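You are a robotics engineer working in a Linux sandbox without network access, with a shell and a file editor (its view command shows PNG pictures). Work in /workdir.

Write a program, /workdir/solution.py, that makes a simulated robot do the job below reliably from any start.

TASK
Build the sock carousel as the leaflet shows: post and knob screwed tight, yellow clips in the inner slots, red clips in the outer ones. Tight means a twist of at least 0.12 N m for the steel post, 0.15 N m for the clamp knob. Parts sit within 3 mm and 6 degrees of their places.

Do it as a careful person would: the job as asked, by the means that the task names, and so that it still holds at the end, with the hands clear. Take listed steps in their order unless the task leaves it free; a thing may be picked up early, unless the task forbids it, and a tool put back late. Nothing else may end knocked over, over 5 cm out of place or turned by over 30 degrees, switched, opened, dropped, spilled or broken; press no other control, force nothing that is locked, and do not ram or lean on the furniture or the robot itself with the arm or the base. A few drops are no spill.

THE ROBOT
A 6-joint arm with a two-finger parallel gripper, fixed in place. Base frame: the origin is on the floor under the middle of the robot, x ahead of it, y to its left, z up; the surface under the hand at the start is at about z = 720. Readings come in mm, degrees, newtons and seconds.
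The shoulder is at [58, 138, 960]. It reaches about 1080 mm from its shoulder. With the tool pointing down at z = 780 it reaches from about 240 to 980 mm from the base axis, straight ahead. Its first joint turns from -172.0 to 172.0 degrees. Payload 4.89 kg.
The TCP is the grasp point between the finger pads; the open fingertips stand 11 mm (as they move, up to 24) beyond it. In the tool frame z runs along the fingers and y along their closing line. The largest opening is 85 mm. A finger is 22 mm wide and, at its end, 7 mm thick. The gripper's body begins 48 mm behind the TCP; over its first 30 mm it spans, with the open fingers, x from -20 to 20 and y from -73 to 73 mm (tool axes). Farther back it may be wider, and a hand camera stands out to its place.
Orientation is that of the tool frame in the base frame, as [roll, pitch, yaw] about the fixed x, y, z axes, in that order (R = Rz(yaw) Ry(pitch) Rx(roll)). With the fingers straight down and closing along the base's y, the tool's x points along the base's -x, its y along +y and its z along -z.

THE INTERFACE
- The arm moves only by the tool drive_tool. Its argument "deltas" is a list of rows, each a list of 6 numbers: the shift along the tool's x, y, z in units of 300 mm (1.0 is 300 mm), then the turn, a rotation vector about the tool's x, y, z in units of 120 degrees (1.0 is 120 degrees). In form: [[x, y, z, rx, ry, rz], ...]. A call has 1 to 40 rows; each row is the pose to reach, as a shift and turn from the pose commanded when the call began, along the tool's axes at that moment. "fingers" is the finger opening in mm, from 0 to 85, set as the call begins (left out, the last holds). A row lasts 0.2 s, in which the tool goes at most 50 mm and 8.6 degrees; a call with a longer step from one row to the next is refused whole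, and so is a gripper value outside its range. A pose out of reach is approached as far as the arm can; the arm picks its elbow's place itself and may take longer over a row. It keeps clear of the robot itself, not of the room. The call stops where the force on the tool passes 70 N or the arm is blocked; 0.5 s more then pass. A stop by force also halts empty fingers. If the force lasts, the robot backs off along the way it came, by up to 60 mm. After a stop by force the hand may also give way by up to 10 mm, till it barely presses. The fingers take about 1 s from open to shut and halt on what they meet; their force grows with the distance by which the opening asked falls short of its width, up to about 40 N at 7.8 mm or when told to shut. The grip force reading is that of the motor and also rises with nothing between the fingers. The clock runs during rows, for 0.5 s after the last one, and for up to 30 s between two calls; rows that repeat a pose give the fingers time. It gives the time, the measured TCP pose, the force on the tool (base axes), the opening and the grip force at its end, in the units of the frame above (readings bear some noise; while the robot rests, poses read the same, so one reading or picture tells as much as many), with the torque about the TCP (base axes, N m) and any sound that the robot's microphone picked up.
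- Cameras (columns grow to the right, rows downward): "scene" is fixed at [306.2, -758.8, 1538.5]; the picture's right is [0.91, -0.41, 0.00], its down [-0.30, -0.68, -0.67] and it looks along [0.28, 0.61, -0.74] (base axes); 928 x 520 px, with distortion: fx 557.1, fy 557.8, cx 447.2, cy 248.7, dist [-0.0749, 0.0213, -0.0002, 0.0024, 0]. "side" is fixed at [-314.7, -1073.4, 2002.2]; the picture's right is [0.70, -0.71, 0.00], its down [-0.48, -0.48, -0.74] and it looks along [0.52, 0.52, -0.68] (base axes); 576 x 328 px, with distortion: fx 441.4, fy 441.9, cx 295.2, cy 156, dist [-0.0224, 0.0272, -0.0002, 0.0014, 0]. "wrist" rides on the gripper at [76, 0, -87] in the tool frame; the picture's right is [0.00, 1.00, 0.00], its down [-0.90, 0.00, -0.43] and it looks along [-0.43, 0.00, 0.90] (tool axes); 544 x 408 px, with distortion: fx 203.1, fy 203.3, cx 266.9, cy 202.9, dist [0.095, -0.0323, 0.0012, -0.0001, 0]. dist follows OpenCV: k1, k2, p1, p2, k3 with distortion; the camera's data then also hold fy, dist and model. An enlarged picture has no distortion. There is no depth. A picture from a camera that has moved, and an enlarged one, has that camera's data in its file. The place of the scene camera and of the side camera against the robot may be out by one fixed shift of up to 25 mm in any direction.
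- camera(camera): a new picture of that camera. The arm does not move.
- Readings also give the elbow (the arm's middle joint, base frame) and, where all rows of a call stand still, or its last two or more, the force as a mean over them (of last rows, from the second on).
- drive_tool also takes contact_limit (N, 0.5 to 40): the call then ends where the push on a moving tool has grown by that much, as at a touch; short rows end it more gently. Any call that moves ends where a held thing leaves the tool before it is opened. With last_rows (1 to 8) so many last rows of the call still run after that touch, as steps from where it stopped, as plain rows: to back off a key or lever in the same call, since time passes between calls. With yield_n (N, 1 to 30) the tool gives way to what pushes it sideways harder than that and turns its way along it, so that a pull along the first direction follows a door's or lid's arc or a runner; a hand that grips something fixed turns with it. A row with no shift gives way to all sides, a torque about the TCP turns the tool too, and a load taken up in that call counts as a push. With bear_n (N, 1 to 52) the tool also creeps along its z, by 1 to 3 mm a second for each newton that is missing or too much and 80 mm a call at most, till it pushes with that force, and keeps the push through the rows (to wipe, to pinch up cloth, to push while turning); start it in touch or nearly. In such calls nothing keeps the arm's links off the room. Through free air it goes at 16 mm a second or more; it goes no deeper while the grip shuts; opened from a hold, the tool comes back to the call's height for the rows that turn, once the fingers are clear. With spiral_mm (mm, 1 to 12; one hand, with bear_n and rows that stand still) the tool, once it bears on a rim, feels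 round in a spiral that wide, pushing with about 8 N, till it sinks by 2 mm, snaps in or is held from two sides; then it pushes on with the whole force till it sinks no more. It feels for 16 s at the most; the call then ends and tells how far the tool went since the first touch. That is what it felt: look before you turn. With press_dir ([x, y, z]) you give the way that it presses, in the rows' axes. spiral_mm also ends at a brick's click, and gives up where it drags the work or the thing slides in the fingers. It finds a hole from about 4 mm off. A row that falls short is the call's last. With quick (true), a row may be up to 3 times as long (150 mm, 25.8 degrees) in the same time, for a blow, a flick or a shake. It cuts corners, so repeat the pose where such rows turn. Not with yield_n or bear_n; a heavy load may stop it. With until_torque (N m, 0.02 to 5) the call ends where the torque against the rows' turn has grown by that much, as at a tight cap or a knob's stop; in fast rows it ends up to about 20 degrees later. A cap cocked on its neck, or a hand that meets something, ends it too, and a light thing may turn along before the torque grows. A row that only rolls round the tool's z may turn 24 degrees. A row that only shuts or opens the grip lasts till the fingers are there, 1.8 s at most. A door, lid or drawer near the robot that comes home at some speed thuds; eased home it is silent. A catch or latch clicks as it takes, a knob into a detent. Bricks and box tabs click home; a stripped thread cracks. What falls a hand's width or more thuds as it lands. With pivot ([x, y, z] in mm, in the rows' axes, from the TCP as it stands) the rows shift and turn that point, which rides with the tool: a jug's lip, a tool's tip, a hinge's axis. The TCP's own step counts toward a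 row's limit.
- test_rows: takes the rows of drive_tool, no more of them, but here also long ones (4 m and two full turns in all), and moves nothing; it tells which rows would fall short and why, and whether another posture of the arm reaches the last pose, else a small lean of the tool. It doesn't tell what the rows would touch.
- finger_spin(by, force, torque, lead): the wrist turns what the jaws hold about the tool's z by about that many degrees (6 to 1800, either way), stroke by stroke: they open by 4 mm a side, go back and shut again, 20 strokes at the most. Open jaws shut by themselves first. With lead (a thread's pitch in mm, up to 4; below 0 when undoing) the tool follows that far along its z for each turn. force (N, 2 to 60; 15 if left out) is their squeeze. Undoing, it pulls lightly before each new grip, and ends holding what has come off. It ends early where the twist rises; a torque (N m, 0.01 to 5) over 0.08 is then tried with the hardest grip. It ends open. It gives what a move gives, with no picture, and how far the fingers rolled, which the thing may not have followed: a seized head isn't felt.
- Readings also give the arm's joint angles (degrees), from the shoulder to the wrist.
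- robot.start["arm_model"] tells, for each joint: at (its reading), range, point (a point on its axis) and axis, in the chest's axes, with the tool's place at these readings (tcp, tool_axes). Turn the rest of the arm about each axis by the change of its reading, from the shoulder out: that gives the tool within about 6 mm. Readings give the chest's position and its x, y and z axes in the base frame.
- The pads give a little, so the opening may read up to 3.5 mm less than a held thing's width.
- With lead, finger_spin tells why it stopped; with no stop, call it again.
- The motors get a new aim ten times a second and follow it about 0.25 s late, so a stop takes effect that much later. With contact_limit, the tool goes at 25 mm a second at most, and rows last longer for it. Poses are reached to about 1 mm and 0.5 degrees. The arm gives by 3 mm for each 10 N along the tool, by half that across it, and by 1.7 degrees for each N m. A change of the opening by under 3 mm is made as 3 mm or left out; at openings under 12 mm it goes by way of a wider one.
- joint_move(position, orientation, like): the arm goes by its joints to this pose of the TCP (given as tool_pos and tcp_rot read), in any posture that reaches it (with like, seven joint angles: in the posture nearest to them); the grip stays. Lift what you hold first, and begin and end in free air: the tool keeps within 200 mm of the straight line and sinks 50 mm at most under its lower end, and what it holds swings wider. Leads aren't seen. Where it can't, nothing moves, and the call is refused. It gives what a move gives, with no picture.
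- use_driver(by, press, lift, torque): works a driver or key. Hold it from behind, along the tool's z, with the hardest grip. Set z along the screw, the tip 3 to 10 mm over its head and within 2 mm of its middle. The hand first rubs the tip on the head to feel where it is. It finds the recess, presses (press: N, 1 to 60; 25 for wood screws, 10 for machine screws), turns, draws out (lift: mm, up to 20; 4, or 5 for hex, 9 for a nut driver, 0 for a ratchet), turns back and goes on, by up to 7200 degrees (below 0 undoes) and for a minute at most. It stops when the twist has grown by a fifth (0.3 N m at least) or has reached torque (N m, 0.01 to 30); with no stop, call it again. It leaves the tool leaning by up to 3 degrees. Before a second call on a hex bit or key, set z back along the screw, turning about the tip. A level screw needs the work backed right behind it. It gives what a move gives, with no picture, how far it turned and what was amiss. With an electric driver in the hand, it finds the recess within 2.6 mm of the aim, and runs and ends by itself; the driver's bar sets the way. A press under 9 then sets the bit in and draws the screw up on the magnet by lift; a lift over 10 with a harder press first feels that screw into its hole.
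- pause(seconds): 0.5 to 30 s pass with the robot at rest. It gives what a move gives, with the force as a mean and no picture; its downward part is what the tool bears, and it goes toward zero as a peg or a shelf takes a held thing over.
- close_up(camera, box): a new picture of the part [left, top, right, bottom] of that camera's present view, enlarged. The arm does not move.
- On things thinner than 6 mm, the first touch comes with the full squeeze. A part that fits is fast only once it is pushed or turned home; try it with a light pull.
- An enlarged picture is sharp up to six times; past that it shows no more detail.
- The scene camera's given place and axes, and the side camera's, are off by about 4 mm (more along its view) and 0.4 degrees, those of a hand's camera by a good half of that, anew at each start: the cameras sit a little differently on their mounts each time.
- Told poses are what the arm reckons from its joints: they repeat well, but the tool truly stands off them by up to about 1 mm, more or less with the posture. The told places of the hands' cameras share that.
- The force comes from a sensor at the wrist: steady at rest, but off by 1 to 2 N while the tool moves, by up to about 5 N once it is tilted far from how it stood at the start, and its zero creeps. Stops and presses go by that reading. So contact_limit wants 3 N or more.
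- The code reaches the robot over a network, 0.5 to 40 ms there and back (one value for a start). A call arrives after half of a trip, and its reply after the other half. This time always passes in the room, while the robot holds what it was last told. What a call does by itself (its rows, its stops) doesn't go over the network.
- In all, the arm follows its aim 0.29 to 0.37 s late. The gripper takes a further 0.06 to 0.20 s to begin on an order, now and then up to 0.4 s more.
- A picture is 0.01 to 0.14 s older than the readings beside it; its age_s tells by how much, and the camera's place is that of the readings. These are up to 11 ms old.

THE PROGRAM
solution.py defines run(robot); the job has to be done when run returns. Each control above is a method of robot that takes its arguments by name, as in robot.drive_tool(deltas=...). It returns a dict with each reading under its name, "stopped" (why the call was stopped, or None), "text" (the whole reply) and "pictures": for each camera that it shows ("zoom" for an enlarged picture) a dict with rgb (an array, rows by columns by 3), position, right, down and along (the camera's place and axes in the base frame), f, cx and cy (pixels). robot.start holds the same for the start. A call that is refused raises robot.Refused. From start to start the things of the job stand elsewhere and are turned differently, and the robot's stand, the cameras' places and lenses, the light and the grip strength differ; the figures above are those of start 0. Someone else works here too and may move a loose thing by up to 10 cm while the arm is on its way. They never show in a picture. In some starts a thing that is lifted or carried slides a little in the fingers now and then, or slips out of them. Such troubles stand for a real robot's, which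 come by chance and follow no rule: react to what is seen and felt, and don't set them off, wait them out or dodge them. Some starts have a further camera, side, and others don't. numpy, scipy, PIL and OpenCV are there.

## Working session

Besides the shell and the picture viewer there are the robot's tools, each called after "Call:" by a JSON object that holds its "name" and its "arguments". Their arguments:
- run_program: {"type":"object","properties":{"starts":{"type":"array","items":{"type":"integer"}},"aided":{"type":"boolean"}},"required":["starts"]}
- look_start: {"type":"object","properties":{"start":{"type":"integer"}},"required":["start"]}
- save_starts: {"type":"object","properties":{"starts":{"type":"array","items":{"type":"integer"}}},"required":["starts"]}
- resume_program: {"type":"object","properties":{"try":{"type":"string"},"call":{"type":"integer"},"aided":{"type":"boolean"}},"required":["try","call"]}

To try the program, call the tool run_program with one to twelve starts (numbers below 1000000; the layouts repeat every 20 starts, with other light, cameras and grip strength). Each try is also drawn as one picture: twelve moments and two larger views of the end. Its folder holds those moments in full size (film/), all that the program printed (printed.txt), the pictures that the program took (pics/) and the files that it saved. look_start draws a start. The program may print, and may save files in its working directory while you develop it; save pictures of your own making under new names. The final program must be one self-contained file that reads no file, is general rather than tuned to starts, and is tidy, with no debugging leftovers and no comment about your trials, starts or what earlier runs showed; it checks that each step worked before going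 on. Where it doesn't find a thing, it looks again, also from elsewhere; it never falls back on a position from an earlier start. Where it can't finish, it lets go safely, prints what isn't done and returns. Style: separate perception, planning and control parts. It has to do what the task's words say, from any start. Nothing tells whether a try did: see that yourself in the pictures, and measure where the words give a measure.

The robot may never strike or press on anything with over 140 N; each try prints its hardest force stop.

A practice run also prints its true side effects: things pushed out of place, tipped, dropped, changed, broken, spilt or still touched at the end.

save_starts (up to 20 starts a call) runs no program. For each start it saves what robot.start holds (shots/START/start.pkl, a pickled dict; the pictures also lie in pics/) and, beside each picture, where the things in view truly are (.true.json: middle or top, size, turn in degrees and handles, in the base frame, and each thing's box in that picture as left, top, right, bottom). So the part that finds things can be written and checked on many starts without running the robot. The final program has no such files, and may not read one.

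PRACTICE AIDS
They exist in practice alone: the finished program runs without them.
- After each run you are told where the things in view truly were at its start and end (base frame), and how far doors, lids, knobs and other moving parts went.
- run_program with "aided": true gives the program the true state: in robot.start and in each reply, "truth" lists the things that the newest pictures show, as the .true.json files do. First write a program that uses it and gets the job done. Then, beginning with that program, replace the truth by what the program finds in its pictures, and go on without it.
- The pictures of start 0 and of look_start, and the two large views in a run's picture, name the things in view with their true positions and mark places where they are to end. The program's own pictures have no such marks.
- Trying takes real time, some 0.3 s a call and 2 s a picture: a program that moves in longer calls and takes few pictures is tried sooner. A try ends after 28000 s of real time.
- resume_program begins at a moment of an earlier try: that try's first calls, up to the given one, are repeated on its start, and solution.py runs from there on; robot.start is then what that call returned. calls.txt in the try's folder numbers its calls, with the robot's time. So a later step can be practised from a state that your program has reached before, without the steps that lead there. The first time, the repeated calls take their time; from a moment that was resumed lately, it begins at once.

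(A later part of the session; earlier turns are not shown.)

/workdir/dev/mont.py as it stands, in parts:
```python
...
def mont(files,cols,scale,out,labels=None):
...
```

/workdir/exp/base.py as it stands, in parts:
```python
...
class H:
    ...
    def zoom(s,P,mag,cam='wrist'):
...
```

View /workdir/dev/m1.png

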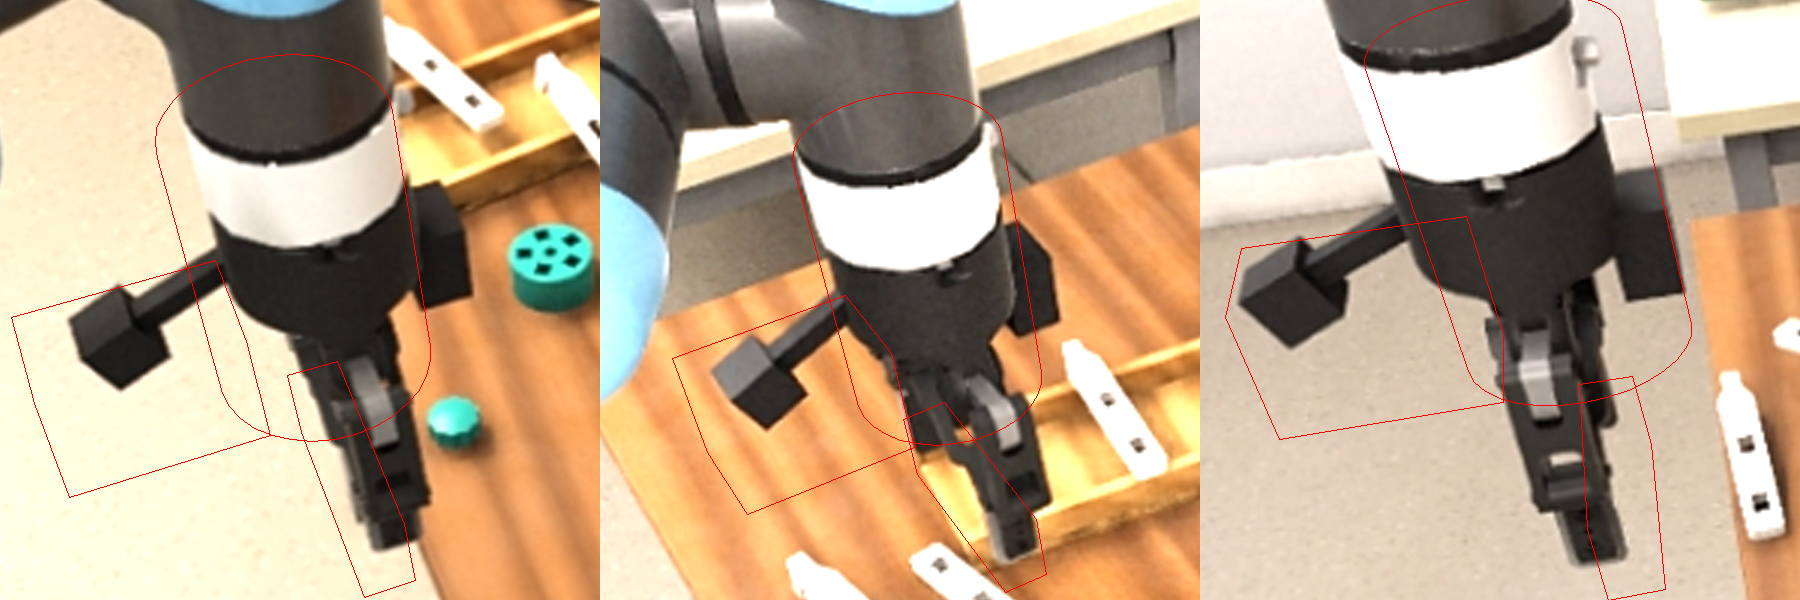

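```bash
cd /workdir; ls; ls runs; cat src/a_geometry.py
```

```text
dev
exp
pics
runs
shots
solution.py
src
start0
002_start17
003_start17
004_start17
005_start17
006_start17
007_start17
008_start0
008_start1
008_start13
008_start15
008_start18
008_start2
008_start5
008_start9
"""Builds the sock carousel: post, hub, five arms, cover, knob, yellow clips, red clips.

Parts: geometry and part models, perception, planning, control, and the job itself.
Lengths are in mm, angles in degrees, forces in N.
"""
import itertools

import cv2
import numpy as np
from scipy import ndimage
from scipy.spatial import ConvexHull, cKDTree
from scipy.spatial.transform import Rotation

# ======================================================================================
# Geometry
# ======================================================================================
X, Y, Z = np.eye(3)


def unit(v):
    return np.asarray(v, float) / max(np.linalg.norm(v), 1e-9)


def wrap(angle, period=360.0):
    return (angle + period / 2) % period - period / 2


def bearing(v):
    return float(np.degrees(np.arctan2(v[1], v[0])))


def heading(angle):
    return np.array([np.cos(np.radians(angle)), np.sin(np.radians(angle)), 0.0])


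def angle_between(a, b):
    return float(np.degrees(np.arccos(np.clip(unit(a) @ unit(b), -1, 1))))


def rotation(vector):
    return cv2.Rodrigues(np.radians(np.asarray(vector, float)))[0]


def rotation_vector(matrix):
    return Rotation.from_matrix(matrix).as_rotvec(degrees=True)


class Pose:
    """A rigid transform."""

    def __init__(self, p=(0, 0, 0), R=None):
        self.p = np.array(p, float)
        self.R = np.eye(3) if R is None else np.array(R, float)

    def __matmul__(self, other):
        return Pose(self.R @ other.p + self.p, self.R @ other.R)

    def __call__(self, points):
        return np.asarray(points, float) @ self.R.T + self.p

    def inv(self):
        return Pose(-self.R.T @ self.p, self.R.T)

    def shifted(self, shift):
        return Pose(self.p + shift, self.R)

    def turned(self, vector, about=None):
        """Turned by a rotation vector in the outer frame, about a point (its own origin by default)."""
        about, turn = self.p if about is None else np.asarray(about, float), rotation(vector)
        return Pose(about + turn @ (self.p - about), turn @ self.R)

    def towards(self, other, share):
        turn = rotation(share * rotation_vector(other.R @ self.R.T))
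        return Pose(self.p + share * (other.p - self.p), turn @ self.R)

    def apart(self, other):
        """Distance and angle to another pose."""
        return np.linalg.norm(other.p - self.p), np.linalg.norm(rotation_vector(other.R @ self.R.T))

    @property
    def yaw(self):
        return bearing(self.R[:, 0])

    @property
    def tilt(self):
        return angle_between(self.R[:, 2], Z)


def upright(p, yaw=0.0):
    return Pose(p, rotation(yaw * Z))


def twist(q):
    return Pose(q[:3], rotation(q[3:6]))


def axes_from(z, y):
    """Right-handed axes with the given z and a y as near as can be to the given one."""
    z = unit(z)
    x = unit(np.cross(y, z))
    return np.column_stack([x, np.cross(z, x), z])


def pointing_down(yaw):
    """Tool axes with the fingers down and the hand camera looking towards the bearing yaw."""
    return rotation(yaw * Z) @ np.diag([-1.0, 1.0, -1.0])


def circle(radius, count=32):
    a = np.linspace(0, 2 * np.pi, count, endpoint=False)
    return radius * np.column_stack([np.cos(a), np.sin(a)])


def rectangle(x0, x1, y0, y1):
    return np.array([[x0, y0], [x1, y0], [x1, y1], [x0, y1]], float)


def rounded(x0, x1, y0, y1, radius):
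    a = np.radians([[180], [270], [0], [90]] + np.linspace(0, 90, 4))
    corners = rectangle(x0 + radius, x1 - radius, y0 + radius, y1 - radius)
    return (corners[:, None] + radius * np.stack([np.cos(a), np.sin(a)], -1)).reshape(-1, 2)


def layers(*levels):
    """The corners of a convex solid, from pairs of an outline and its height."""
    return np.vstack([np.column_stack([outline, np.full(len(outline), z)]) for outline, z in levels])


def box(x0, x1, y0, y1, z0, z1):
    return layers((rectangle(x0, x1, y0, y1), z0), (rectangle(x0, x1, y0, y1), z1))


def lathe(*profile, count=32):
    return layers(*[(circle(radius, count), z) for radius, z in profile])
```

```bash
cd /workdir; cat dev/fit0.py; cat dev/cam.py; cat dev/mont.py; cat exp/base.py; cat exp/survey.py
```

```text
exec(open('/workdir/src/a_geometry.py').read())
import sys,glob,json; sys.path.insert(0,'/workdir/dev')
from cam import load
from mont import mont
np.set_printoptions(precision=2,suppress=True,linewidth=200)
class View:
    def __init__(s,d):
        R=np.column_stack([d['right'],d['down'],d['along']]); u,_,v=np.linalg.svd(R)
        s.told=Pose(d['position'],u@v); s.f=d['f']; s.c=np.array([d['cx'],d['cy']]); s.rgb=d['rgb']
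        s.img=cv2.GaussianBlur(s.rgb.astype(np.float32),(0,0),0.7)
    def proj(s,P,corr):
        q=(s.told@corr).inv()(P); return q[:,:2]/q[:,2:]*s.f+s.c
TEALW=np.array([-1,.5,.5]);WHITEW=np.array([0,0,1.]);LUM=np.array([0,.6,.4]);YEL=np.array([0,1.,-.8]);REDW=np.array([1,-1,0.])
def samples(view,corr,pose,solids,faces,step=5):
    """returns index triples into the stacked vertex array"""
    V=np.vstack([s for s,_ in solids]+[f for f,_,_,_ in faces]); uv=view.proj(pose(V),corr)
    mask=np.zeros(view.rgb.shape[:2],np.uint8); E=[];o=0
    for s,w in solids:
        h=cv2.convexHull(uv[o:o+len(s)].astype(np.float32),returnPoints=False)[:,0]+o
        cv2.fillConvexPoly(mask,np.round(uv[h]*16).astype(np.int32),1,shift=4)
        if w is not None: E+=[(a,b,w,1,uv[h].mean(0),1) for a,b in zip(h,np.roll(h,-1))]
        o+=len(s)
    eye=pose.inv()((view.told@corr).p)
    for f,n,w,sg in faces:
        h=np.arange(len(f))+o;o+=len(f)
        if unit(eye-f.mean(0))@n>0.25: E+=[(a,b,w,0,uv[h].mean(0),sg) for a,b in zip(h,np.roll(h,-1))]
    out=[]
    H,W=mask.shape
    for a,b,w,sil,c,sg in E:
        d=uv[b]-uv[a];L=np.linalg.norm(d)
        if L<2: continue
        n=np.array([d[1],-d[0]])/L
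        if n@(uv[a]-c)*sg<0:n=-n
        k=max(1,int(L/step))
        for t in (np.arange(k)+.5)/k:
            p=uv[a]+t*d;q=np.round(p+2.5*n).astype(int)
            if not(8<q[0]<W-8 and 8<q[1]<H-8):continue
            if sil and mask[q[1],q[0]]:continue
            out.append((a,b,t,*p,*n,*w))
    return np.array(out).reshape(-1,10)
def search(view,S,r):
    t=np.arange(-r-1,r+1.01,0.5); p=S[:,None,3:5]+t[None,:,None]*S[:,None,5:7]
    f=(cv2.remap(view.img,p[...,0].astype(np.float32),p[...,1].astype(np.float32),cv2.INTER_CUBIC,borderMode=cv2.BORDER_REPLICATE)*S[:,None,7:]).sum(-1)
    g=f[:,:-2]-f[:,2:];tt=t[1:-1]
    k=np.argmax(g[:,1:-1]*np.exp(-.5*(tt[1:-1]/r)**2),1)+1;i=np.arange(len(S))
    a,b,c=g[i,k-1],g[i,k],g[i,k+1]
    d=tt[k]+.5*np.clip(.5*(a-c)/np.minimum(a-2*b+c,-1e-6),-1,1)
    return d,b
def fit(views,model,x0,sig,radii=(25,15,10,6,4,3,2,2),out=None,verbose=True):
    """model(x,k)->(corr,pose,solids,faces)"""
    x=np.array(x0,float);sig=np.array(sig,float);free=np.nonzero(sig>0)[0]
    for r in radii:
        Js=[];ds=[];ws=[];dbg=[]
        for k,v in enumerate(views):
            m=model(x,k);S=samples(v,*m)
            if not len(S): dbg.append((S,[],[])); continue
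            d,b=search(v,S,r)
            def pr(x):
                c,p,so,fa=model(x,k);V=np.vstack([s for s,_ in so]+[f[0] for f in fa])
                P=V[S[:,0].astype(int)]*(1-S[:,2:3])+V[S[:,1].astype(int)]*S[:,2:3]
                return (v.proj(p(P),c)*S[:,5:7]).sum(1)
            u0=pr(x);J=np.column_stack([(pr(x+np.eye(len(x))[j]*.01)-u0)/.01 for j in free])
            Js.append(J);ds.append(d);ws.append(np.clip(b/15,0,1)**2);dbg.append((S,d,b))
        J=np.vstack(Js);d=np.concatenate(ds);w0=np.concatenate(ws);dx=np.zeros(len(free))
        for it in range(6):
            e=d-J@dx;sc=max(0.5,r/2/(1+it));w=w0/(1+(e/sc)**2)**2/0.5**2
            A=J.T@(J*w[:,None])+np.diag(1/sig[free]**2)
            dx=np.linalg.solve(A,J.T@(w*d)-(x-x0)[free]/sig[free]**2)
        x[free]+=dx
    if verbose: print('med resid px',[round(float(np.median(np.abs(q[1]))),2) for q in dbg if len(q[1])])
    if out:
        ims=[]
        for v,(S,d,b) in zip(views,dbg):
            im=cv2.resize(v.rgb[:,:,::-1],None,fx=2,fy=2,interpolation=cv2.INTER_CUBIC)
            for s,e,q in zip(S,d,b): cv2.circle(im,tuple(np.round((s[3:5]*2+.5)*16).astype(int)),24,(0,160,0) if abs(e)<.6 and q>6 else (0,0,255),-1,shift=4)
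            if len(S):
                lo=np.maximum(S[:,3:5].min(0)*2-20,0).astype(int);hi=(S[:,3:5].max(0)*2+20).astype(int); im=im[lo[1]:hi[1],lo[0]:hi[0]]
            ims.append(im)
        mont(ims[:out[1]],out[2],1,out[0])
    return x
def V(run,ks): return [View(load(f'/workdir/runs/{run}/pics/{k:03d}_zoom.png')) for k in ks]
import json,cv2,numpy as np
np.set_printoptions(precision=2,suppress=True,linewidth=200)
def load(f):
    d=json.load(open(f.replace('.png','.json')))
    for k in ('position','right','down','along','dist'):
        if k in d: d[k]=np.array(d[k],float)
    d['rgb']=cv2.imread(f)[:,:,::-1].copy(); return d
def ray(c,u,v):
    x,y=(u-c['cx'])/c['f'],(v-c['cy'])/c.get('fy',c['f'])
    if 'dist' in c:
        x,y=cv2.undistortPoints(np.array([[[x,y]]],float),np.eye(3),c['dist'])[0,0]
    return c['right']*x+c['down']*y+c['along']
def onz(c,u,v,z):
    d=ray(c,u,v); return c['position']+d*(z-c['position'][2])/d[2]
import sys,cv2,numpy as np
def mont(files,cols,scale,out,labels=None):
    ims=[cv2.imread(f) if isinstance(f,str) else f for f in files]
    ims=[cv2.resize(i,None,fx=scale,fy=scale,interpolation=cv2.INTER_AREA if scale<1 else cv2.INTER_CUBIC) for i in ims]
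    h=max(i.shape[0] for i in ims);w=max(i.shape[1] for i in ims)
    rows=(len(ims)+cols-1)//cols
    M=np.zeros((rows*h,cols*w,3),np.uint8)
    for k,i in enumerate(ims):
        M[k//cols*h:k//cols*h+i.shape[0],k%cols*w:k%cols*w+i.shape[1]]=i
        if labels: cv2.putText(M,str(labels[k]),(k%cols*w+5,k//cols*h+20),0,0.7,(255,0,255),2)
    cv2.imwrite(out,M)
if __name__=='__main__':
    mont(sys.argv[4:],int(sys.argv[2]),float(sys.argv[3]),sys.argv[1],[f.split('/')[-1][:-4] for f in sys.argv[4:]])
import numpy as np, cv2, pickle, time, json
from scipy.spatial.transform import Rotation as Rot
np.set_printoptions(precision=2,suppress=True,linewidth=200)
START=pickle.load(open('/workdir/shots/17/start.pkl','rb'))
def rv(v): return Rot.from_rotvec(np.asarray(v,float),degrees=True).as_matrix()
def lg(R): return Rot.from_matrix(R).as_rotvec(degrees=True)
def down(yaw): return rv([0,0,yaw])@np.diag([-1.,1,-1])
class H:
    def __init__(s,robot):
        s.r=robot; s.take(robot.start); s.n=0
    def take(s,r):
        s.last=r
        if 'tool_pos' in r:
            s.p=np.array(r['tool_pos'],float); s.R=Rot.from_euler('xyz',r['tcp_rot'],degrees=True).as_matrix()
        return r
    def go(s,p,R=None,step=45,astep=8,hold=0,show=True,**kw):
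        R=s.R if R is None else R
        while True:
            d=s.R.T@(np.array(p,float)-s.p); w=lg(s.R.T@R)
            n=max(1,int(np.ceil(max(np.linalg.norm(d)/step,np.linalg.norm(w)/astep))))
            rows=[list(np.r_[d/300,w/120]*(k+1)/n) for k in range(min(n,40-hold))]
            rows+=[rows[-1]]*hold
            t=time.time()
            r=s.take(s.r.drive_tool(deltas=[[float(x) for x in q] for q in rows],**kw))
            if show: print('go',np.array(p,float),'err',s.p-p,lg(s.R@R.T),'F',r['ft_force'],'T',r['torque'],'gap',r['finger_gap'],r['finger_force'],'t',r['time_s'],r['stopped'],list(r.get('pictures',{})),'real %.1f'%(time.time()-t))
            if n<=40-hold or r['stopped']: return r
    def zoom(s,P,mag,cam='wrist'):
        # P world point
        if cam=='wrist':
            c=START['pictures']['wrist']
            q=s.R.T@(np.array(P,float)-s.p)-np.array([76,0,-87.])
            x=q[1];y=q@[-.902,0,-.4315];z=q@[-.4315,0,.902]
            W,Hh=544,408
        else:
            c=START['pictures'][cam]; q=np.array(P,float)-c['position']
            x,y,z=q@c['right'],q@c['down'],q@c['along']; Hh,W=c['rgb'].shape[:2]
        u=c['cx']+c['f']*x/z; v=c['cy']+c['f']*y/z
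        w,h=W/mag/2,Hh/mag/2
        u=np.clip(u,w,W-w);v=np.clip(v,h,Hh-h)
        t=time.time()
        r=s.r.close_up(camera=cam,box=[int(u-w),int(v-h),int(u+w),int(v+h)])
        pass
        return r['pictures']['zoom']
    def look(s,P,dist,yaw,mag,tilt=0,**kw):
        # camera optical axis (shifted up by 12 deg) through P
        R=down(yaw)@rv([0,tilt,0])
        a=np.radians(15)
        ray=np.array([-np.sin(a),0,np.cos(a)])
        p=np.array(P,float)-R@(np.array([76,0,-87.])+ray*dist)
        s.go(p,R,hold=1,**kw)
        return s.zoom(P,mag)
def short(r): return ' | '.join(l for l in r['text'].split('\n') if not l.startswith(('chest','elbow','joint')))
def roll(h,a,step=24,hold=0,**kw):
    n=int(np.ceil(abs(a)/step)); rows=[[0,0,0,0,0,a*(k+1)/n/120] for k in range(n)]
    return h.take(h.r.drive_tool(deltas=rows+[rows[-1]]*hold,**kw))
def run(robot):
    h=H(robot)
    def at(b,r,z,tilt):
        a=np.radians(b); return np.array([r*np.cos(a),r*np.sin(a),z]),down(b)@rv([0,tilt,0])
    h.go([h.p[0],h.p[1],1090],show=False)
    for b,r,tilt in [(25,570,0),(-10,570,0),(-45,570,0),(-42,830,-10),(-10,830,-10),(22,830,-10)]:
        p,R=at(b,r,1090,tilt)
        h.go(p,R,hold=1,step=48,astep=8.3,show=False)
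        robot.close_up(camera='wrist',box=[112,0,422,232])
    robot.camera(camera='scene')
    json.dump(robot.start['truth'],open('truth.json','w'))
    c=[t for t in robot.start['truth'] if 'hub' in t['name'] and 'cover' not in t['name']]
```

View /workdir/start0/pics/000_scene.png

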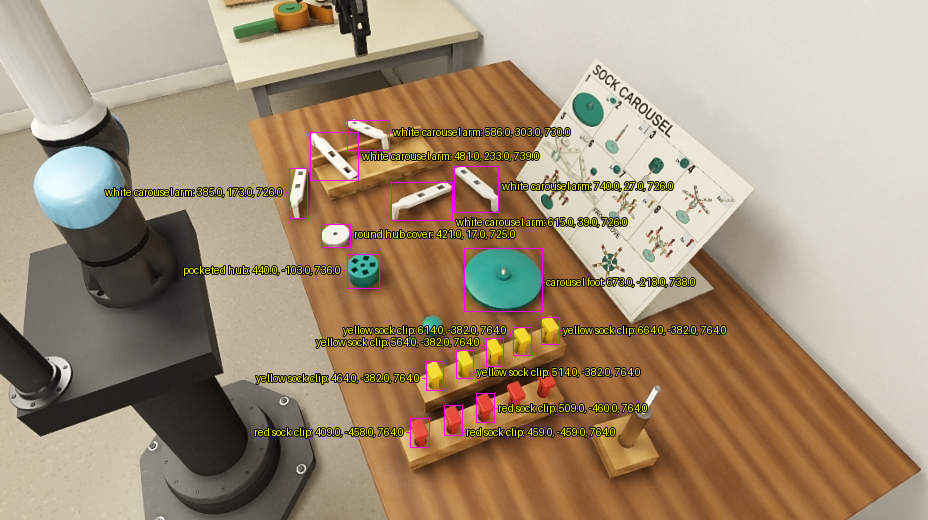

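```bash
cd /workdir; ls shots/0 shots/0/pics runs/008_start2/pics; mkdir -p /tmp/v; python3 - <<'E'
import sys; sys.path.insert(0,'dev')
from mont import mont
import glob
fs=[glob.glob(f'shots/{k}/pics/*scene.png')[0] for k in range(20)]
mont(fs[:10],3,0.7,'/tmp/v/a.png',list(range(10)))
mont(fs[10:],3,0.7,'/tmp/v/b.png',list(range(10,20)))
mont(sorted(glob.glob('runs/008_start2/pics/*zoom.png')),3,1,'/tmp/v/c.png')
E
cat shots/2/pics/*scene.true.json | head -c 1500
```

```text
runs/008_start2/pics:
000_scene.json
000_scene.png
000_side.json
000_side.png
000_wrist.json
000_wrist.png
003_zoom.json
003_zoom.png
006_zoom.json
006_zoom.png
008_zoom.json
008_zoom.png
010_zoom.json
010_zoom.png
013_zoom.json
013_zoom.png
015_zoom.json
015_zoom.png
016_scene.json
016_scene.png

shots/0:
pics
start.pkl

shots/0/pics:
000_scene.json
000_scene.png
000_scene.true.json
000_side.json
000_side.png
000_side.true.json
000_wrist.json
000_wrist.png
000_wrist.true.json
{"time_s": 0.0, "things": [{"name": "carousel foot", "centre": [623.0, -214.0, 738.0], "size": [144.0, 144.0, 36.0], "yaw": 88.0, "tilt": 0, "foot_top_z": [720.0, 756.0], "box": [418, 233, 495, 301]}, {"name": "pocketed hub", "centre": [472.0, -125.0, 736.0], "size": [58.0, 58.0, 32.0], "yaw": -127.0, "tilt": 0, "foot_top_z": [720.0, 752.0], "box": [349, 276, 383, 313]}, {"name": "white carousel arm", "centre": [431.0, 194.0, 753.0], "size": [151.0, 24.0, 36.0], "yaw": -47.0, "tilt": 162, "foot_top_z": [718.0, 787.0], "box": [190, 210, 270, 233]}, {"name": "white carousel arm", "centre": [829.0, 114.0, 726.0], "size": [151.0, 24.0, 36.0], "yaw": 117.0, "tilt": 10, "foot_top_z": [694.0, 757.0], "box": [361, 120, 429, 137]}, {"name": "white carousel arm", "centre": [723.0, -45.0, 726.0], "size": [151.0, 24.0, 36.0], "yaw": -104.0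, "tilt": 10, "foot_top_z": [694.0, 757.0], "box": [396, 160, 447, 218]}, {"name": "white carousel arm", "centre": [594.0, 240.0, 736.0], "size": [151.0, 24.0, 36.0], "yaw": 120.0, "tilt": 21, "foot_top_z": [695.0, 776.0], "box": [244, 154, 294, 167]}, {"name": "white carousel arm", "centre": [598.0, -33.0, 726.0], "size": [151.0, 24.0, 36.0], "yaw": -42.0, "tilt": 10, "foot_top_z": [694.0, 757.0], "box": [336, 217, 415, 237]}, {"name": "round hub cover", "centre": [791.0, -243.0, 725.0], "size": [56.0, 56.0, 10.0], "yaw": -123.0, "tilt": 0, "foot_top_z": [720.0, 730.0], "box": [505, 206, 534, 231]}, {"name": "yellow sock clip", "centre": [433.0, -336.0
```

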